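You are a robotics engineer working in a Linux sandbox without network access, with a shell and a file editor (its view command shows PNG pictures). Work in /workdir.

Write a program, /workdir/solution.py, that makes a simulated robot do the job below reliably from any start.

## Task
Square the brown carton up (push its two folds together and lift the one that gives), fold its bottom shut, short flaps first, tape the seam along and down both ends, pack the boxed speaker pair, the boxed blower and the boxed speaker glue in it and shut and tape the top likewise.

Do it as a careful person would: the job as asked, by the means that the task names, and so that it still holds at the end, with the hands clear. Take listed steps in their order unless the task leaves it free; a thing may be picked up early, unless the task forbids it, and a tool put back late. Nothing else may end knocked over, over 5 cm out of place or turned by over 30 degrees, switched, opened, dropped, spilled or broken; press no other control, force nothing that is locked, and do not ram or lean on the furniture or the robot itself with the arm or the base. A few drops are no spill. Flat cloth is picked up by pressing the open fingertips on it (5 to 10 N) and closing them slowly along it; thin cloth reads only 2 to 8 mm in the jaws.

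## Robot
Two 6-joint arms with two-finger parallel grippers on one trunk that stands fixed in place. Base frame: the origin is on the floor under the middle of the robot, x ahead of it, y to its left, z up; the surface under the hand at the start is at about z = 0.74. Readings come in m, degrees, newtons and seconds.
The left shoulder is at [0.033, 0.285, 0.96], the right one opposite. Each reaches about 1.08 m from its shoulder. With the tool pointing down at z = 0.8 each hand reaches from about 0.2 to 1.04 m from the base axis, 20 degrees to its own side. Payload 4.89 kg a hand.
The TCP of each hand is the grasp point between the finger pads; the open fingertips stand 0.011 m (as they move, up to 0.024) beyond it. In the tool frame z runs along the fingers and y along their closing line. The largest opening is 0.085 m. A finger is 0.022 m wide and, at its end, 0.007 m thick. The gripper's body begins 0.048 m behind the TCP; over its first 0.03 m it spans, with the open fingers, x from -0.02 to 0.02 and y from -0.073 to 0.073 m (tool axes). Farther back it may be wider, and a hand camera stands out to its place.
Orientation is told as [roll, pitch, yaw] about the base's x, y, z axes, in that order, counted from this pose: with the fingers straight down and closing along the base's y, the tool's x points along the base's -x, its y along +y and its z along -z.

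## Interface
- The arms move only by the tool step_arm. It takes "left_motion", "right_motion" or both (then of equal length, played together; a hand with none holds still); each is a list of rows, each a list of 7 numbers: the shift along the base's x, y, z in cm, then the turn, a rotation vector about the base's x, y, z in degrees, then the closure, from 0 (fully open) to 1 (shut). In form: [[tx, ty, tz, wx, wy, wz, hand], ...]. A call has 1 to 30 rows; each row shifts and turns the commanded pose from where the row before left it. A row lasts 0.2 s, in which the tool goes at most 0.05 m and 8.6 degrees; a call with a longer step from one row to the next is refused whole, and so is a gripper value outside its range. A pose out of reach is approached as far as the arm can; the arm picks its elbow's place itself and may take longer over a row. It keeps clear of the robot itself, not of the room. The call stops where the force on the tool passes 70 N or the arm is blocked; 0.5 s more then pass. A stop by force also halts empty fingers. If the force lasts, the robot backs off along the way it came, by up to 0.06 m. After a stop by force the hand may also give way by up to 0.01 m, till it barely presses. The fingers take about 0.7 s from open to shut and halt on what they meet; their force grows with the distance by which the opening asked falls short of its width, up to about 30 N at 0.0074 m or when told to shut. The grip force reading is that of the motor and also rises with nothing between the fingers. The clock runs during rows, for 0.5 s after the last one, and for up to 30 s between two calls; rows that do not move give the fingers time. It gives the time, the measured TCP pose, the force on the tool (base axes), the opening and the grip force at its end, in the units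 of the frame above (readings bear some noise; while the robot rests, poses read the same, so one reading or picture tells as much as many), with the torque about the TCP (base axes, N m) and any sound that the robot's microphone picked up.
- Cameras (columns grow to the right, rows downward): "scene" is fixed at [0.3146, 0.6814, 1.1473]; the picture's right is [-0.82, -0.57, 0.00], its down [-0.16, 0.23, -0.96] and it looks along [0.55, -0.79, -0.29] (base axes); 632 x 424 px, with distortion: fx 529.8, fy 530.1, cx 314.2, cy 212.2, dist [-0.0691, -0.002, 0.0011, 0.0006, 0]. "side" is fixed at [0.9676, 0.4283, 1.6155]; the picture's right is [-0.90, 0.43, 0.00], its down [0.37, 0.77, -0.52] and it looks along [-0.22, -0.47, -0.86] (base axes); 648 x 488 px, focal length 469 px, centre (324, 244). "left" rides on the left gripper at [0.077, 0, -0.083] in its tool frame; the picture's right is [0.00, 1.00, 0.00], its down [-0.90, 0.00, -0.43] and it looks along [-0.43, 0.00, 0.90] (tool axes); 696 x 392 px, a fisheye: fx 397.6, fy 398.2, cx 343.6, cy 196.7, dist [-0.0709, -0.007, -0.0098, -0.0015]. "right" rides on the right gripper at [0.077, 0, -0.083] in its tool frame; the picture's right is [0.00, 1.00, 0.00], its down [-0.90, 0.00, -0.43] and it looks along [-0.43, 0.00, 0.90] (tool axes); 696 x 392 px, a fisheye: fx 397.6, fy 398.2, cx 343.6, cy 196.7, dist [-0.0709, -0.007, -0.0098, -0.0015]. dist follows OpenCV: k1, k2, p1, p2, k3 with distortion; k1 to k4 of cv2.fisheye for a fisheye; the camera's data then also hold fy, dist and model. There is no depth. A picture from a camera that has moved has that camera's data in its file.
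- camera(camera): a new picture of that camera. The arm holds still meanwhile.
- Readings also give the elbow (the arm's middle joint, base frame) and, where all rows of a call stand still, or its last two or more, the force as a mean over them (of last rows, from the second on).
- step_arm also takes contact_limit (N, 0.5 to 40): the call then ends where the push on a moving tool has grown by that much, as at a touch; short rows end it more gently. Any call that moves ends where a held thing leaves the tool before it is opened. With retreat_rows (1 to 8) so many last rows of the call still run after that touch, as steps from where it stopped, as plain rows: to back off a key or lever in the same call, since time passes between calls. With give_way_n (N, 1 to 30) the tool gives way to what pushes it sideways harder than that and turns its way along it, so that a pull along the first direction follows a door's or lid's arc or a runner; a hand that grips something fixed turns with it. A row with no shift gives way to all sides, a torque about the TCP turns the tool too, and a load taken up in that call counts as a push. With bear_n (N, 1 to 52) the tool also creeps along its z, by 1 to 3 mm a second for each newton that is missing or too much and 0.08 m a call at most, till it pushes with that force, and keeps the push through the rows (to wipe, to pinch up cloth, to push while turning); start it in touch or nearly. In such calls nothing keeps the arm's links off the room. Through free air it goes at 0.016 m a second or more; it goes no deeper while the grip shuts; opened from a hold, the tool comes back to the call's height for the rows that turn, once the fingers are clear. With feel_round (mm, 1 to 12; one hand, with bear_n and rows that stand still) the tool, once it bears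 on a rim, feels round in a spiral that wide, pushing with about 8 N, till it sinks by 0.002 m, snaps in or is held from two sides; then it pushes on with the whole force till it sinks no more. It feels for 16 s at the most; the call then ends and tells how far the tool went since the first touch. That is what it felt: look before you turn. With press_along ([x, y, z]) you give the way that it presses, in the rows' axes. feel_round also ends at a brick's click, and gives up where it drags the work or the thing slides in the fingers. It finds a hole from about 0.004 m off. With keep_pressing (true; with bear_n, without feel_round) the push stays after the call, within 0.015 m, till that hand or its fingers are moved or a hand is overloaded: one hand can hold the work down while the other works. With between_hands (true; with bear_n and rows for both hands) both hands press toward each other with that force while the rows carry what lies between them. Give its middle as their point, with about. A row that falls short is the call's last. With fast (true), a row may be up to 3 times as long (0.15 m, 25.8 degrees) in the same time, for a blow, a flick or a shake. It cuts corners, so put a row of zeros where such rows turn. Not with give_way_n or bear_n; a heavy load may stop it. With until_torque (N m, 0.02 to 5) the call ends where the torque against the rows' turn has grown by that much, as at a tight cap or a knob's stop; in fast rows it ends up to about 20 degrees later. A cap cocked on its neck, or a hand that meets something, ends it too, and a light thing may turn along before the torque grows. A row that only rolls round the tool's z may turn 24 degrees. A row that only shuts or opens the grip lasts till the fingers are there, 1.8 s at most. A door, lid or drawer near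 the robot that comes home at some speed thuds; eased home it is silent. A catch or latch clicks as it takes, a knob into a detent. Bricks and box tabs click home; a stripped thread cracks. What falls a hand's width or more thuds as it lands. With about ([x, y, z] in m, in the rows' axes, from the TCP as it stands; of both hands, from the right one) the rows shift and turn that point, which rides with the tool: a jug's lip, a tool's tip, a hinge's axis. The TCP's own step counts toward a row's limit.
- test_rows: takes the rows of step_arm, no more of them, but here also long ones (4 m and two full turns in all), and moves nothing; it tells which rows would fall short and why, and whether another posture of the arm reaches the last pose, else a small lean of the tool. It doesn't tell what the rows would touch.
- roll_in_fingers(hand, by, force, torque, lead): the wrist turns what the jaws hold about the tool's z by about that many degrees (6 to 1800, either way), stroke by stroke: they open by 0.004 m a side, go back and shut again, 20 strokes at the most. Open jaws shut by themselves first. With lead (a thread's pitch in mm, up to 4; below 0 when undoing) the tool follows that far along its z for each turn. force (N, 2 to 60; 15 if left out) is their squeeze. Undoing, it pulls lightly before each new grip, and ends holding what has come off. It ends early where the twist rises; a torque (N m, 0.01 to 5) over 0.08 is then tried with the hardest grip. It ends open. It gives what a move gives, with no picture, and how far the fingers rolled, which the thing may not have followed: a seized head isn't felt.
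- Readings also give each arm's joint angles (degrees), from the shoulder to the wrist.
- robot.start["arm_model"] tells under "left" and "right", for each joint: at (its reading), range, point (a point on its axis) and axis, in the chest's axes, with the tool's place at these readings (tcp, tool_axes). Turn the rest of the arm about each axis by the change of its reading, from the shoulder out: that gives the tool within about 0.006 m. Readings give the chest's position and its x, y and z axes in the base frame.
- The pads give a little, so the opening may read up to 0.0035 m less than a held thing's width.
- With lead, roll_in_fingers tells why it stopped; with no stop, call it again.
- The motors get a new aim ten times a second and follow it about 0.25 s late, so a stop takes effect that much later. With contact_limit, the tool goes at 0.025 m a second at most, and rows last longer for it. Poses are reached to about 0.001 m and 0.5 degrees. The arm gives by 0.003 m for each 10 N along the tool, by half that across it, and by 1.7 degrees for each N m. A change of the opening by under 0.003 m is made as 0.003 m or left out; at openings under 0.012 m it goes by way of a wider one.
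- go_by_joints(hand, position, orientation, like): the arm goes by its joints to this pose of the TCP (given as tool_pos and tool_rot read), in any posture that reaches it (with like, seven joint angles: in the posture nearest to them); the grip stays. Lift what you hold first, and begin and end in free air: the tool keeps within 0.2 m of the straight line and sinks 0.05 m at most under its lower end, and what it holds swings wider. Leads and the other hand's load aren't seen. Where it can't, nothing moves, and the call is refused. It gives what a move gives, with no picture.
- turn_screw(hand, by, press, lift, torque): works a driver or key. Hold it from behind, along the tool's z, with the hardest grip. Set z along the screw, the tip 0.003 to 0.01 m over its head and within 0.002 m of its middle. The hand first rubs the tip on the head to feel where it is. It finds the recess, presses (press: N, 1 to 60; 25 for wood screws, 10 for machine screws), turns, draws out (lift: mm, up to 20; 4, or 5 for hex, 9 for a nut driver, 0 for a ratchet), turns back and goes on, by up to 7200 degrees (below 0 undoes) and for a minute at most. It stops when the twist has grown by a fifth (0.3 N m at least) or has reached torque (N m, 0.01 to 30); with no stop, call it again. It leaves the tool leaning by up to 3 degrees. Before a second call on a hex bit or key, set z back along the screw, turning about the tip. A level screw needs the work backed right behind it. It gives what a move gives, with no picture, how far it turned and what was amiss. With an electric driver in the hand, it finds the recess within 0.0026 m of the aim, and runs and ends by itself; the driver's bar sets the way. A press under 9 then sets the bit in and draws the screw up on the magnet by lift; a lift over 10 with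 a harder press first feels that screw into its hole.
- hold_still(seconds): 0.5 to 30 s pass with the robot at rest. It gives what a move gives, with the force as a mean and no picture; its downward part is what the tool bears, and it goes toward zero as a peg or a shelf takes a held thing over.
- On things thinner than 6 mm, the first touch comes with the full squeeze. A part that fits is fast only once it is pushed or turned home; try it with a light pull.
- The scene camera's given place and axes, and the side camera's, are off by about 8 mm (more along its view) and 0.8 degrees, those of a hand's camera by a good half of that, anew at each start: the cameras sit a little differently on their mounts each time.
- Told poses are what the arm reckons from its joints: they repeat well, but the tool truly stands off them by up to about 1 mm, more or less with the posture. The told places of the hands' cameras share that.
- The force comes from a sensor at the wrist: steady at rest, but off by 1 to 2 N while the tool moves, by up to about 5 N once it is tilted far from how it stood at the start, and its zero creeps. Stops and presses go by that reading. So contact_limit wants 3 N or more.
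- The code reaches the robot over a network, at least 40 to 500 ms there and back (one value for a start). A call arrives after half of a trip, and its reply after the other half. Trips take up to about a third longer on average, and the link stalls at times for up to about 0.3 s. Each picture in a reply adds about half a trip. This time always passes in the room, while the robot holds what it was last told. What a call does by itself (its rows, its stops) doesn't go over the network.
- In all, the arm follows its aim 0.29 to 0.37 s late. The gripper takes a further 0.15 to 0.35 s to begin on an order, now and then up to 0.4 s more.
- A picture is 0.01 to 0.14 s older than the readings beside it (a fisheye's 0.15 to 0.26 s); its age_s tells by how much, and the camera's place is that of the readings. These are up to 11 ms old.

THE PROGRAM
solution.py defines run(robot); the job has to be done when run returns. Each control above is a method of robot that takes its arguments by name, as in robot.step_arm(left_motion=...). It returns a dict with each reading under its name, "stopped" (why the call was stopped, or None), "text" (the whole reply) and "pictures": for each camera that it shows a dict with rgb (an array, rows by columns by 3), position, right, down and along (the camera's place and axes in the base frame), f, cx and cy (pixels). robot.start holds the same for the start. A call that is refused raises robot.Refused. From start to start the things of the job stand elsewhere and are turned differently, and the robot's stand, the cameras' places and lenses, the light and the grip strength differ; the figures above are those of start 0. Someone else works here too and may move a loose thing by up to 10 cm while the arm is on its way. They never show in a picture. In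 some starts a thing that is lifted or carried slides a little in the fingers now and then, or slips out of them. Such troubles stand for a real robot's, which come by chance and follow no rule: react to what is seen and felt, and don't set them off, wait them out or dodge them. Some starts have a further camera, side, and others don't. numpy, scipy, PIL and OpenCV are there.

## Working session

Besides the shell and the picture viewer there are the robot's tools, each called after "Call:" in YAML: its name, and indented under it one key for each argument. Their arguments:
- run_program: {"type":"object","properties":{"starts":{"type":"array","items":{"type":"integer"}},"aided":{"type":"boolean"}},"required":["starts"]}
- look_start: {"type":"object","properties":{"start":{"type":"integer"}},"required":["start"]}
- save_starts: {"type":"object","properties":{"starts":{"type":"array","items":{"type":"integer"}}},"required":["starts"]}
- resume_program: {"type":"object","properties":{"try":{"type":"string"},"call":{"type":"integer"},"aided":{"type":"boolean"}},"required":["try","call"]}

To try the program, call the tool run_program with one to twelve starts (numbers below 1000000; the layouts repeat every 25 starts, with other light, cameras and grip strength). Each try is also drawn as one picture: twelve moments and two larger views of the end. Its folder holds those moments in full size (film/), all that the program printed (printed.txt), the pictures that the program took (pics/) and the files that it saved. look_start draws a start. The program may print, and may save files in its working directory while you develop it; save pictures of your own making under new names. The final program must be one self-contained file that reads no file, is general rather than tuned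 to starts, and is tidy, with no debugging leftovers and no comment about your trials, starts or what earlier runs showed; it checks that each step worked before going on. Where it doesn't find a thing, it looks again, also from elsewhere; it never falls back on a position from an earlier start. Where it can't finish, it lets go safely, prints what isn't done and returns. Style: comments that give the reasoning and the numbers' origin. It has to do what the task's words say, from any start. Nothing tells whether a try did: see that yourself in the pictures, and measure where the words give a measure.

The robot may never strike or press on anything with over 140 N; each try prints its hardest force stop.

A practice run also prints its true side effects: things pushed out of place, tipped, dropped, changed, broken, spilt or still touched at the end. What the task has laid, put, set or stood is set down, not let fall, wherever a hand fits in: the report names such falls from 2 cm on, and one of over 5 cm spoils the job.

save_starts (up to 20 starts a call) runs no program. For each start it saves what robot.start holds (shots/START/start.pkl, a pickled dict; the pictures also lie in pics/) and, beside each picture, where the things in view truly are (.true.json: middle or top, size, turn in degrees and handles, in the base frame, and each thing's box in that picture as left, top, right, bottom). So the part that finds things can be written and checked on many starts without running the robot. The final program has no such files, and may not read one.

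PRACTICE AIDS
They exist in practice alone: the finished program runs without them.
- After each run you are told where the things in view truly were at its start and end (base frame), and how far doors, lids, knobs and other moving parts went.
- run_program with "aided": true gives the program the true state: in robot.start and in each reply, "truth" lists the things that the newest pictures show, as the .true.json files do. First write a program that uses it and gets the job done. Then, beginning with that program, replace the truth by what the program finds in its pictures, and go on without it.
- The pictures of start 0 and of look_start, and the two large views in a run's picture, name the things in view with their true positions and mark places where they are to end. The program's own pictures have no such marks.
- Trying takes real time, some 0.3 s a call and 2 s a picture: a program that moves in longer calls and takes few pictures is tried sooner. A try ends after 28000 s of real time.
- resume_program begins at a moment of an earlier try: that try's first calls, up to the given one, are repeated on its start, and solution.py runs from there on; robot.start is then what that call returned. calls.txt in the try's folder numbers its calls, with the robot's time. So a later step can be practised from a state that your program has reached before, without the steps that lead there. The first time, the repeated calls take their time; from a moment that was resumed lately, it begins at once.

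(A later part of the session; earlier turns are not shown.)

View /workdir/tmp/m1.png

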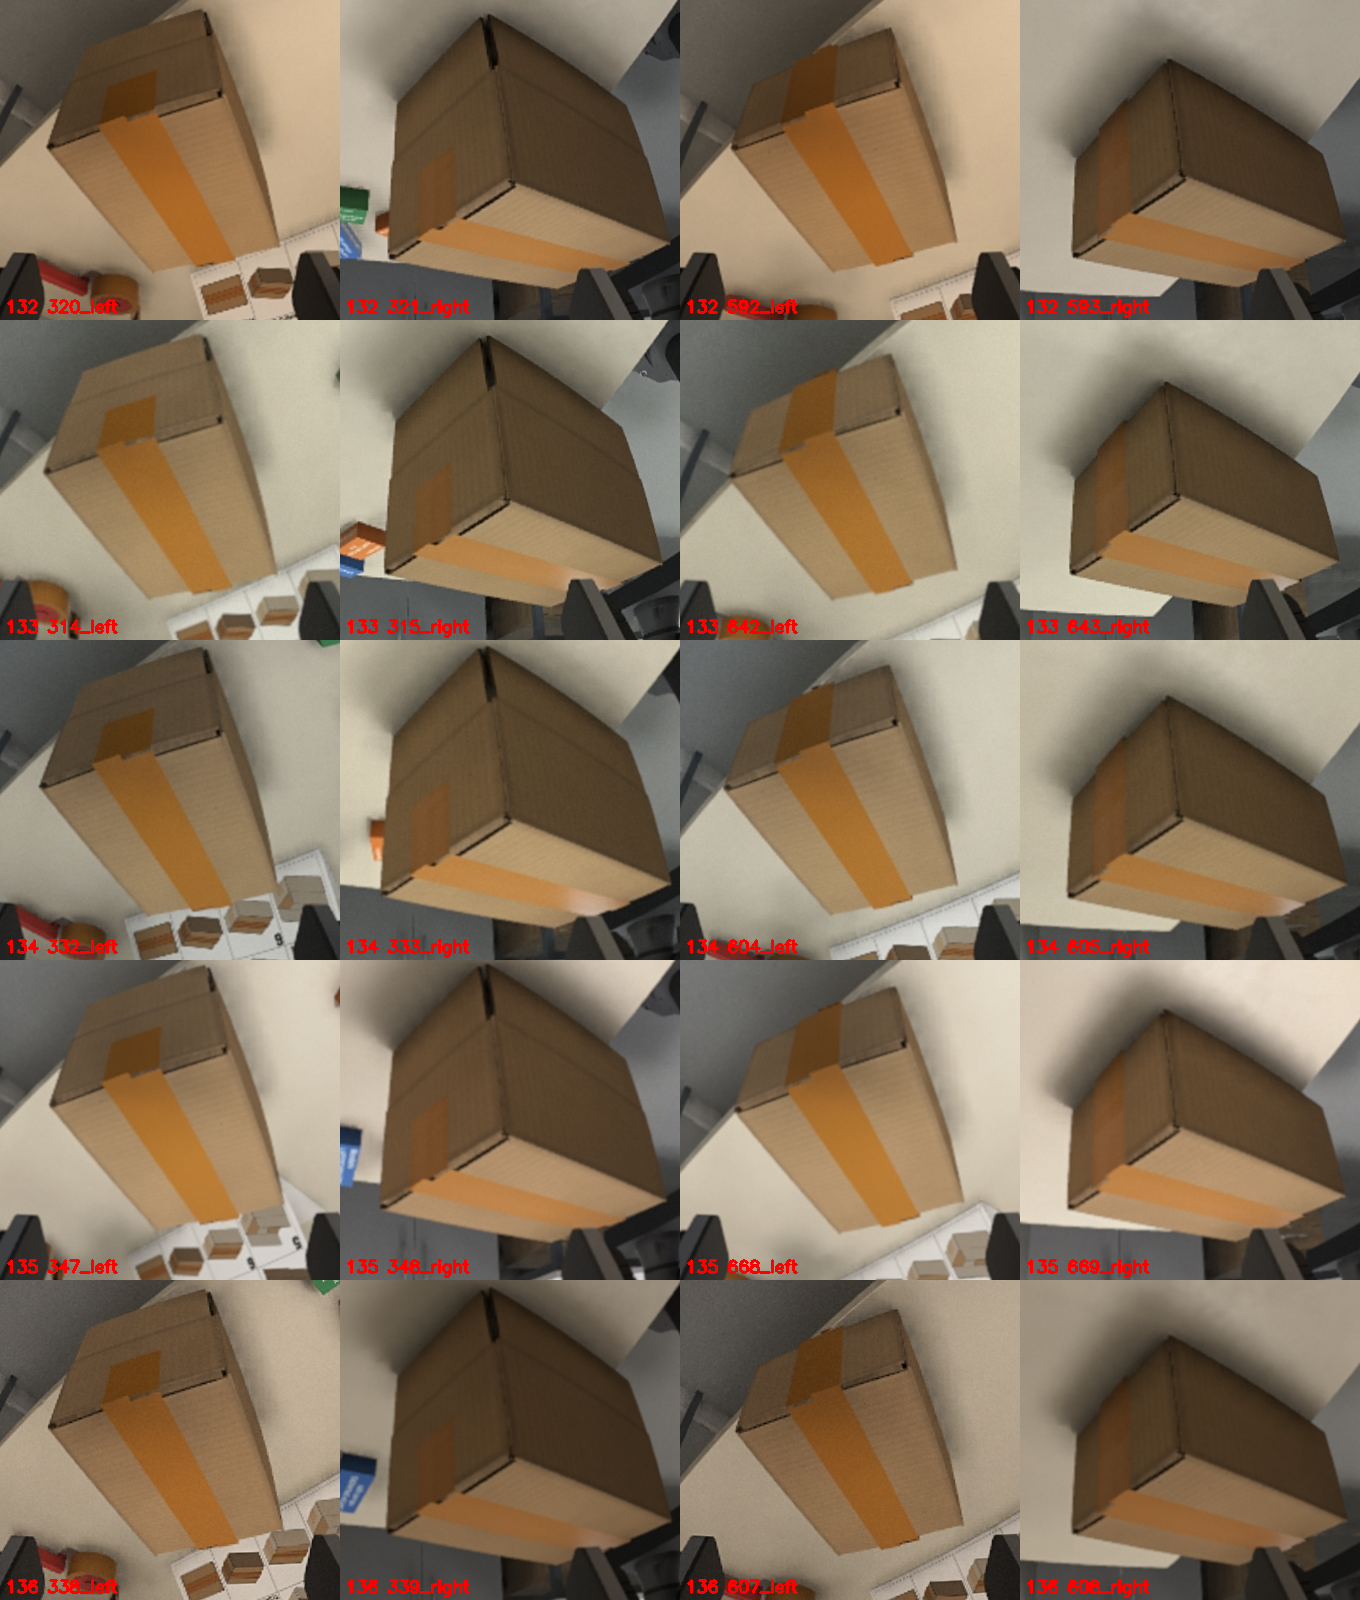

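View /workdir/tmp/m2.png

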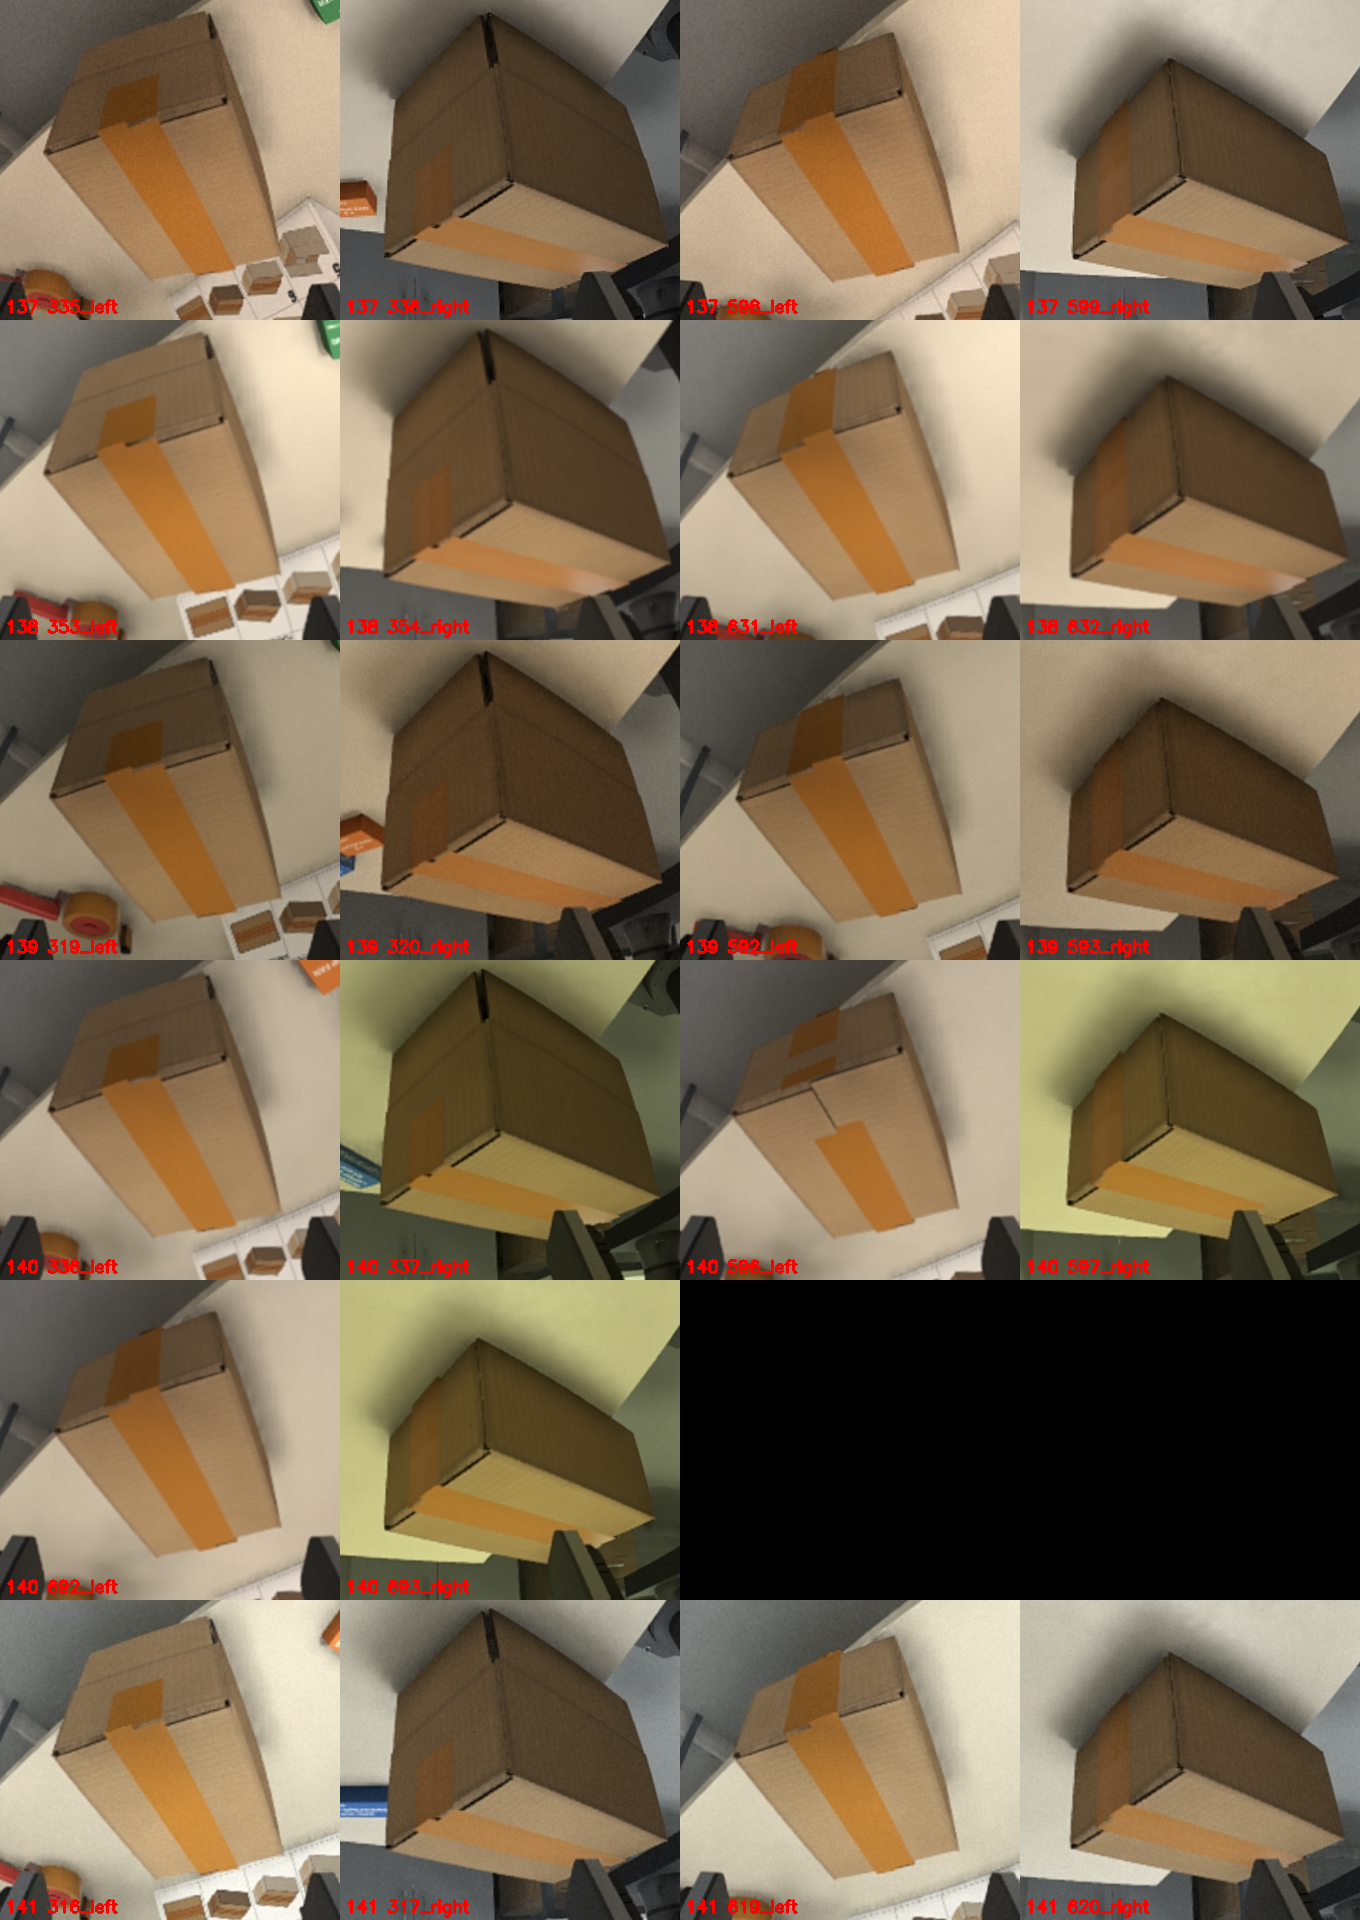

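View /workdir/tmp/m3.png

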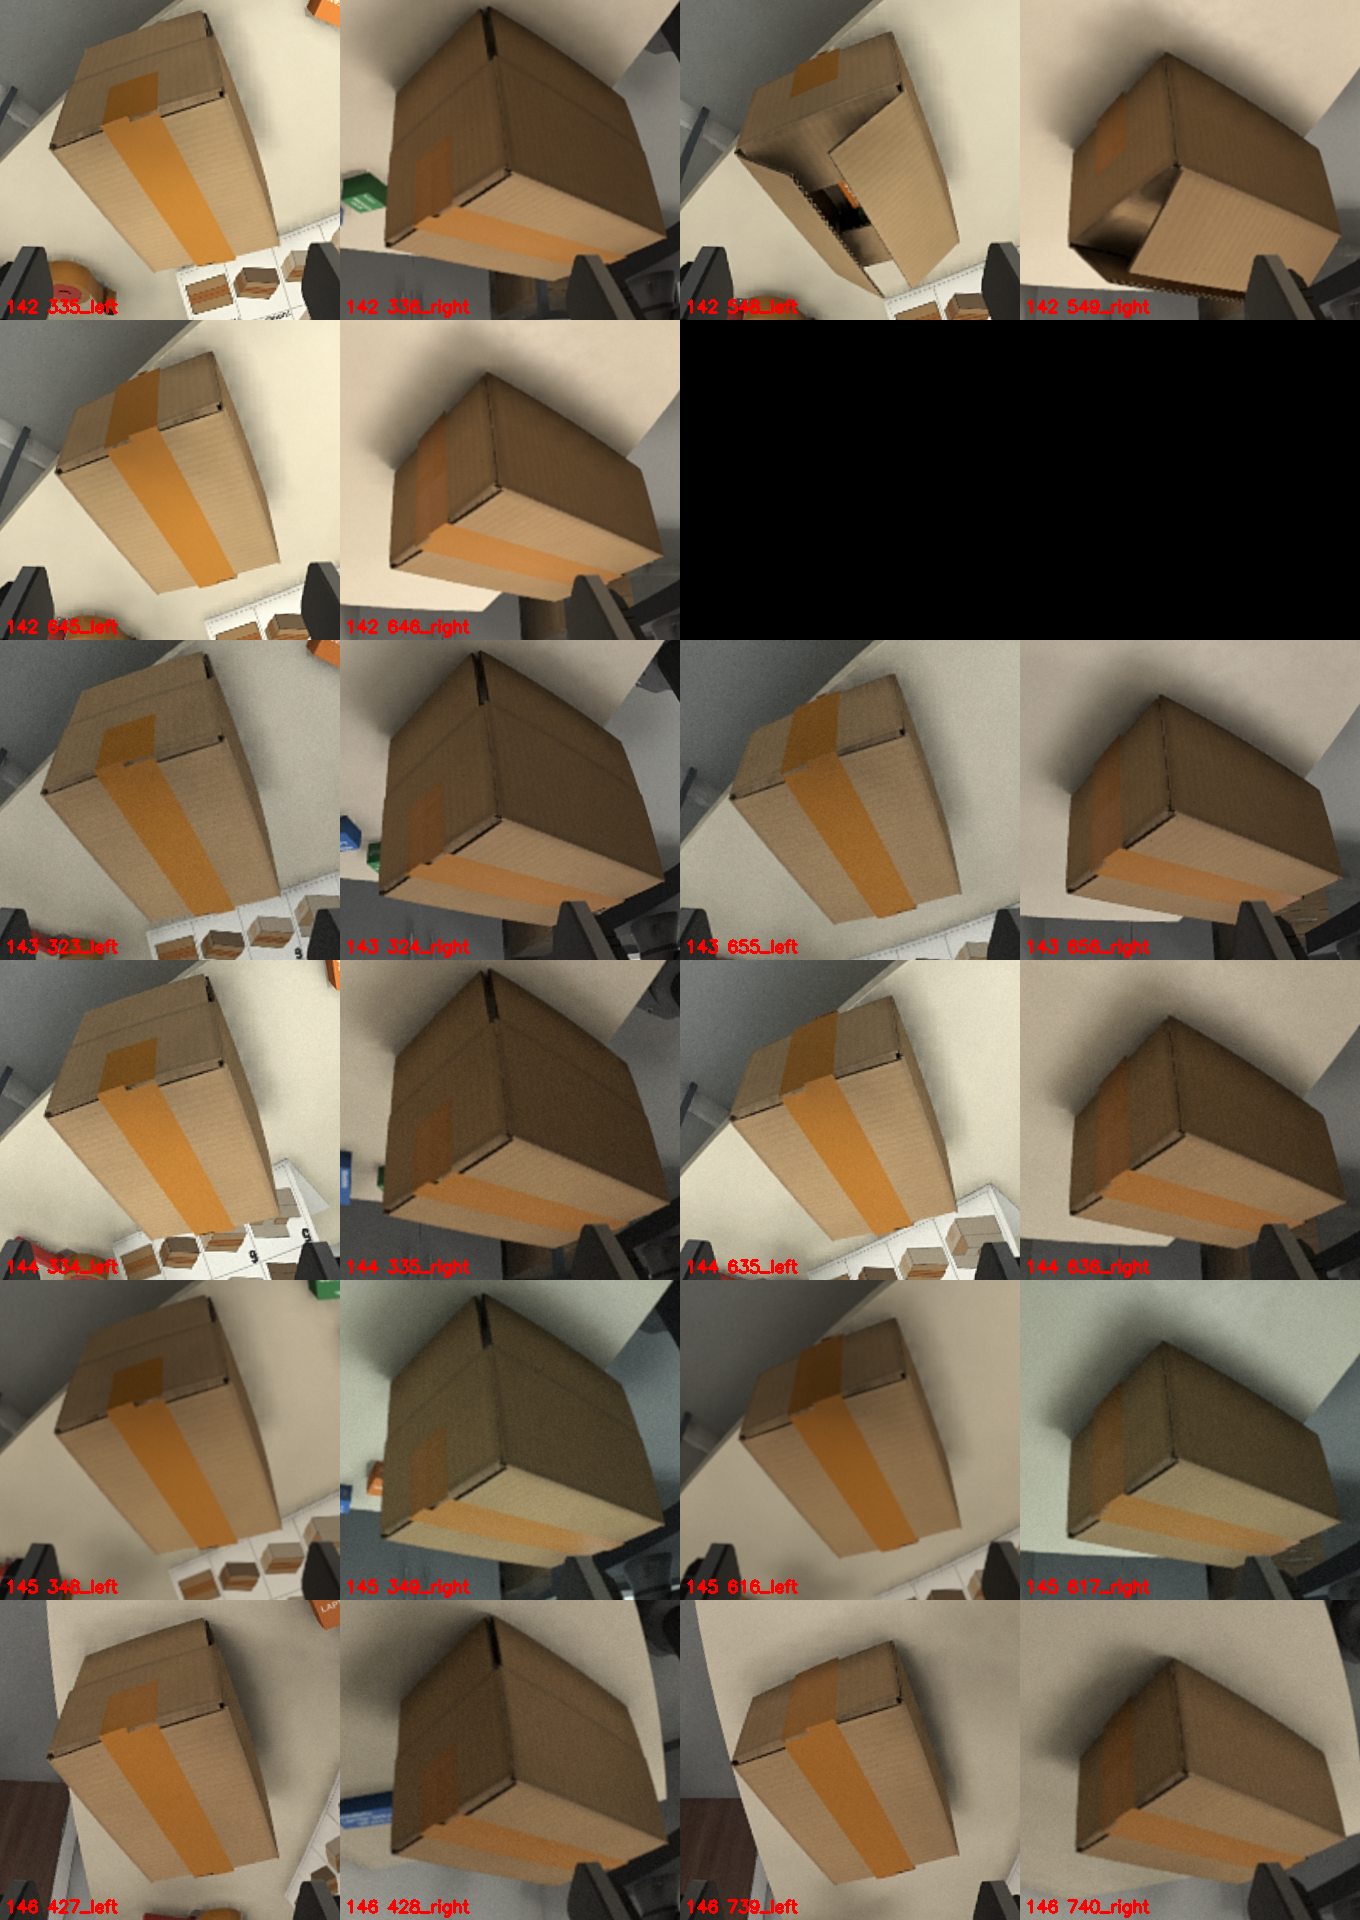

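```bash
cd /workdir && ls runs/092_start144/pics/*.png | sed 's/.*\///' | sort -n | awk -F_ '$1>380 && $1<560' | tr '\n' ' '; cat tmp/mont.py
```

```text
388_left.png 389_right.png 392_left.png 395_left.png 398_left.png 401_left.png 404_left.png 407_left.png 411_left.png 419_right.png 428_left.png 429_right.png 432_left.png 435_left.png 438_left.png 446_right.png 455_left.png 456_right.png 459_left.png 462_left.png 470_right.png 479_left.png 480_right.png 483_left.png 486_left.png 487_right.png 495_left.png 496_right.png 504_left.png 505_right.png 536_left.png 537_right.png 540_right.png 549_left.png 553_left.png import sys, cv2, numpy as np, os
out,cols,scale=sys.argv[1],int(sys.argv[2]),float(sys.argv[3]); ims=[]
for p in sys.argv[4:]:
    im=cv2.imread(p); im=cv2.resize(im,(int(696*scale),int(im.shape[0]*696*scale/im.shape[1])),interpolation=cv2.INTER_AREA)
    cv2.putText(im,os.path.basename(p)[:-4],(5,16),0,0.5,(0,0,255),2); ims.append(im)
h=max(i.shape[0] for i in ims); ims=[np.pad(i,((0,h-i.shape[0]),(0,0),(0,0))) for i in ims]
ims+=[np.zeros_like(ims[0])]*(-len(ims)%cols)
cv2.imwrite(out,np.vstack([np.hstack(ims[i:i+cols]) for i in range(0,len(ims),cols)]))
```

```bash
cd /workdir && P=runs/092_start144/pics; python tmp/mont.py tmp/m1.png 2 1.0 $P/459_left.png $P/483_left.png $P/495_left.png $P/496_right.png; cmp solution.py runs/092_start146/solution.py && cmp solution.py runs/090_start122/solution.py && echo same; for d in runs/09[0-2]_*; do sed "s/^/${d##*start}: /" $d/printed.txt; done; grep -n -i -E "truth|pickle|imwrite|open\(|\btrial|\brun [0-9]|start [0-9]" solution.py
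```

```text
same
123: No tape yet on the seam and the near end
123: Trouble: a finger came down on something at the speaker pair
124: Trouble: what the right hand held has slipped out
124: No tape yet on the seam and the near end and the far end
126: Trouble: the tape has parted too soon
126: No tape yet on the seam and the near end
126: Trouble: what the left hand held has slipped out
126: Trouble: what the right hand held has slipped out
126: No tape yet on the seam and the near end and the far end
127: Trouble: the tape has parted too soon
129: Trouble: the thing to slide is not under the finger
130: Trouble: the thing to slide is not under the finger
130: Trouble: the tape has parted too soon
131: Trouble: what the right hand held has slipped out
131: Trouble: what the right hand held has slipped out
131: No tape yet on the seam and the near end and the far end
133: Trouble: what the left hand held has slipped out
133: Trouble: what the left hand held has slipped out
135: Trouble: what was being set down met something on the way
135: Trouble: the tape has parted too soon
138: Trouble: the thing to slide is not under the finger
140: Trouble: the tape has parted too soon
140: No tape yet on the seam and the near end
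141: Trouble: a finger came down on something at the speaker pair
142: Trouble: what the right hand held has slipped out
142: Trouble: what the right hand held has slipped out
142: No tape yet on the seam and the near end and the far end
143: Trouble: the speaker pair has slipped in the fingers
144: Trouble: the speaker pair is not between the fingers
146: Trouble: the thing to slide is not under the finger
146: Trouble: the tape has parted too soon
```

View /workdir/tmp/m1.png

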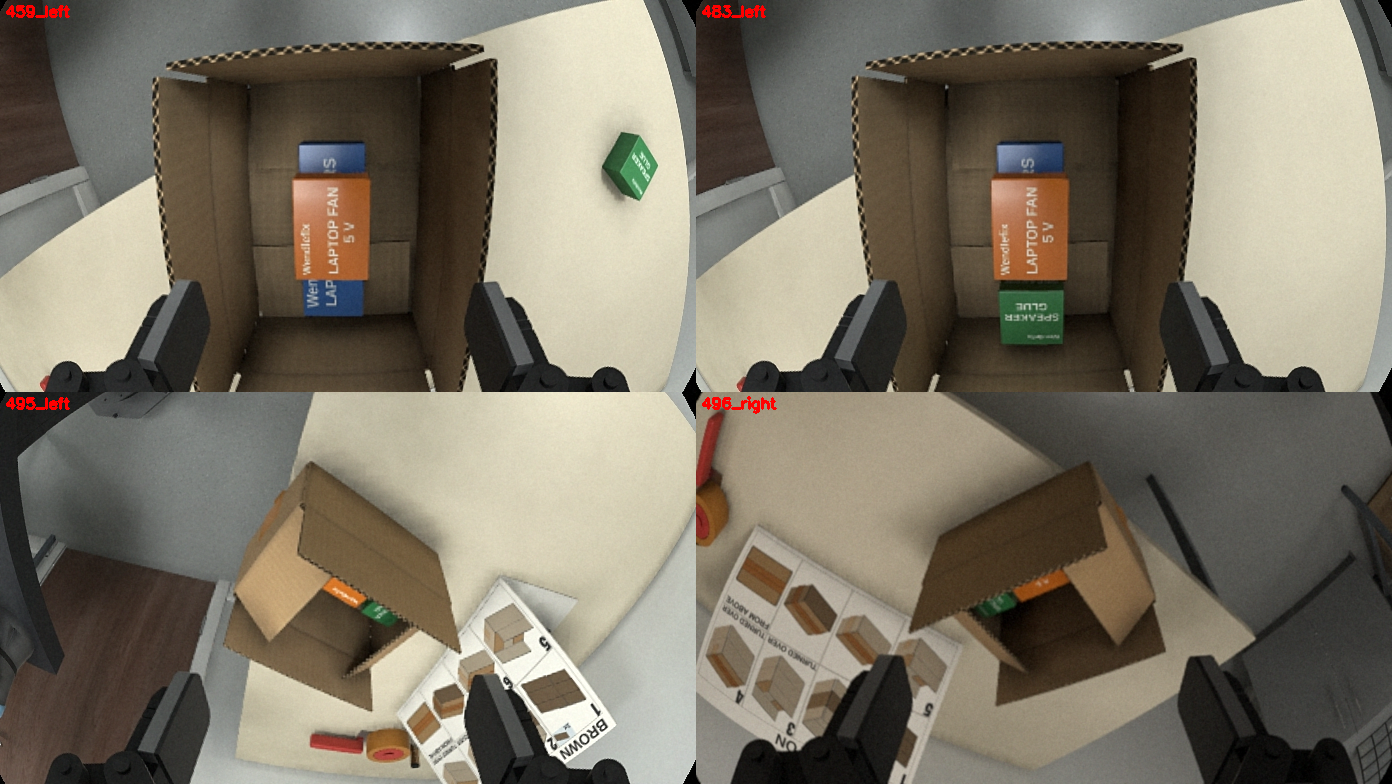

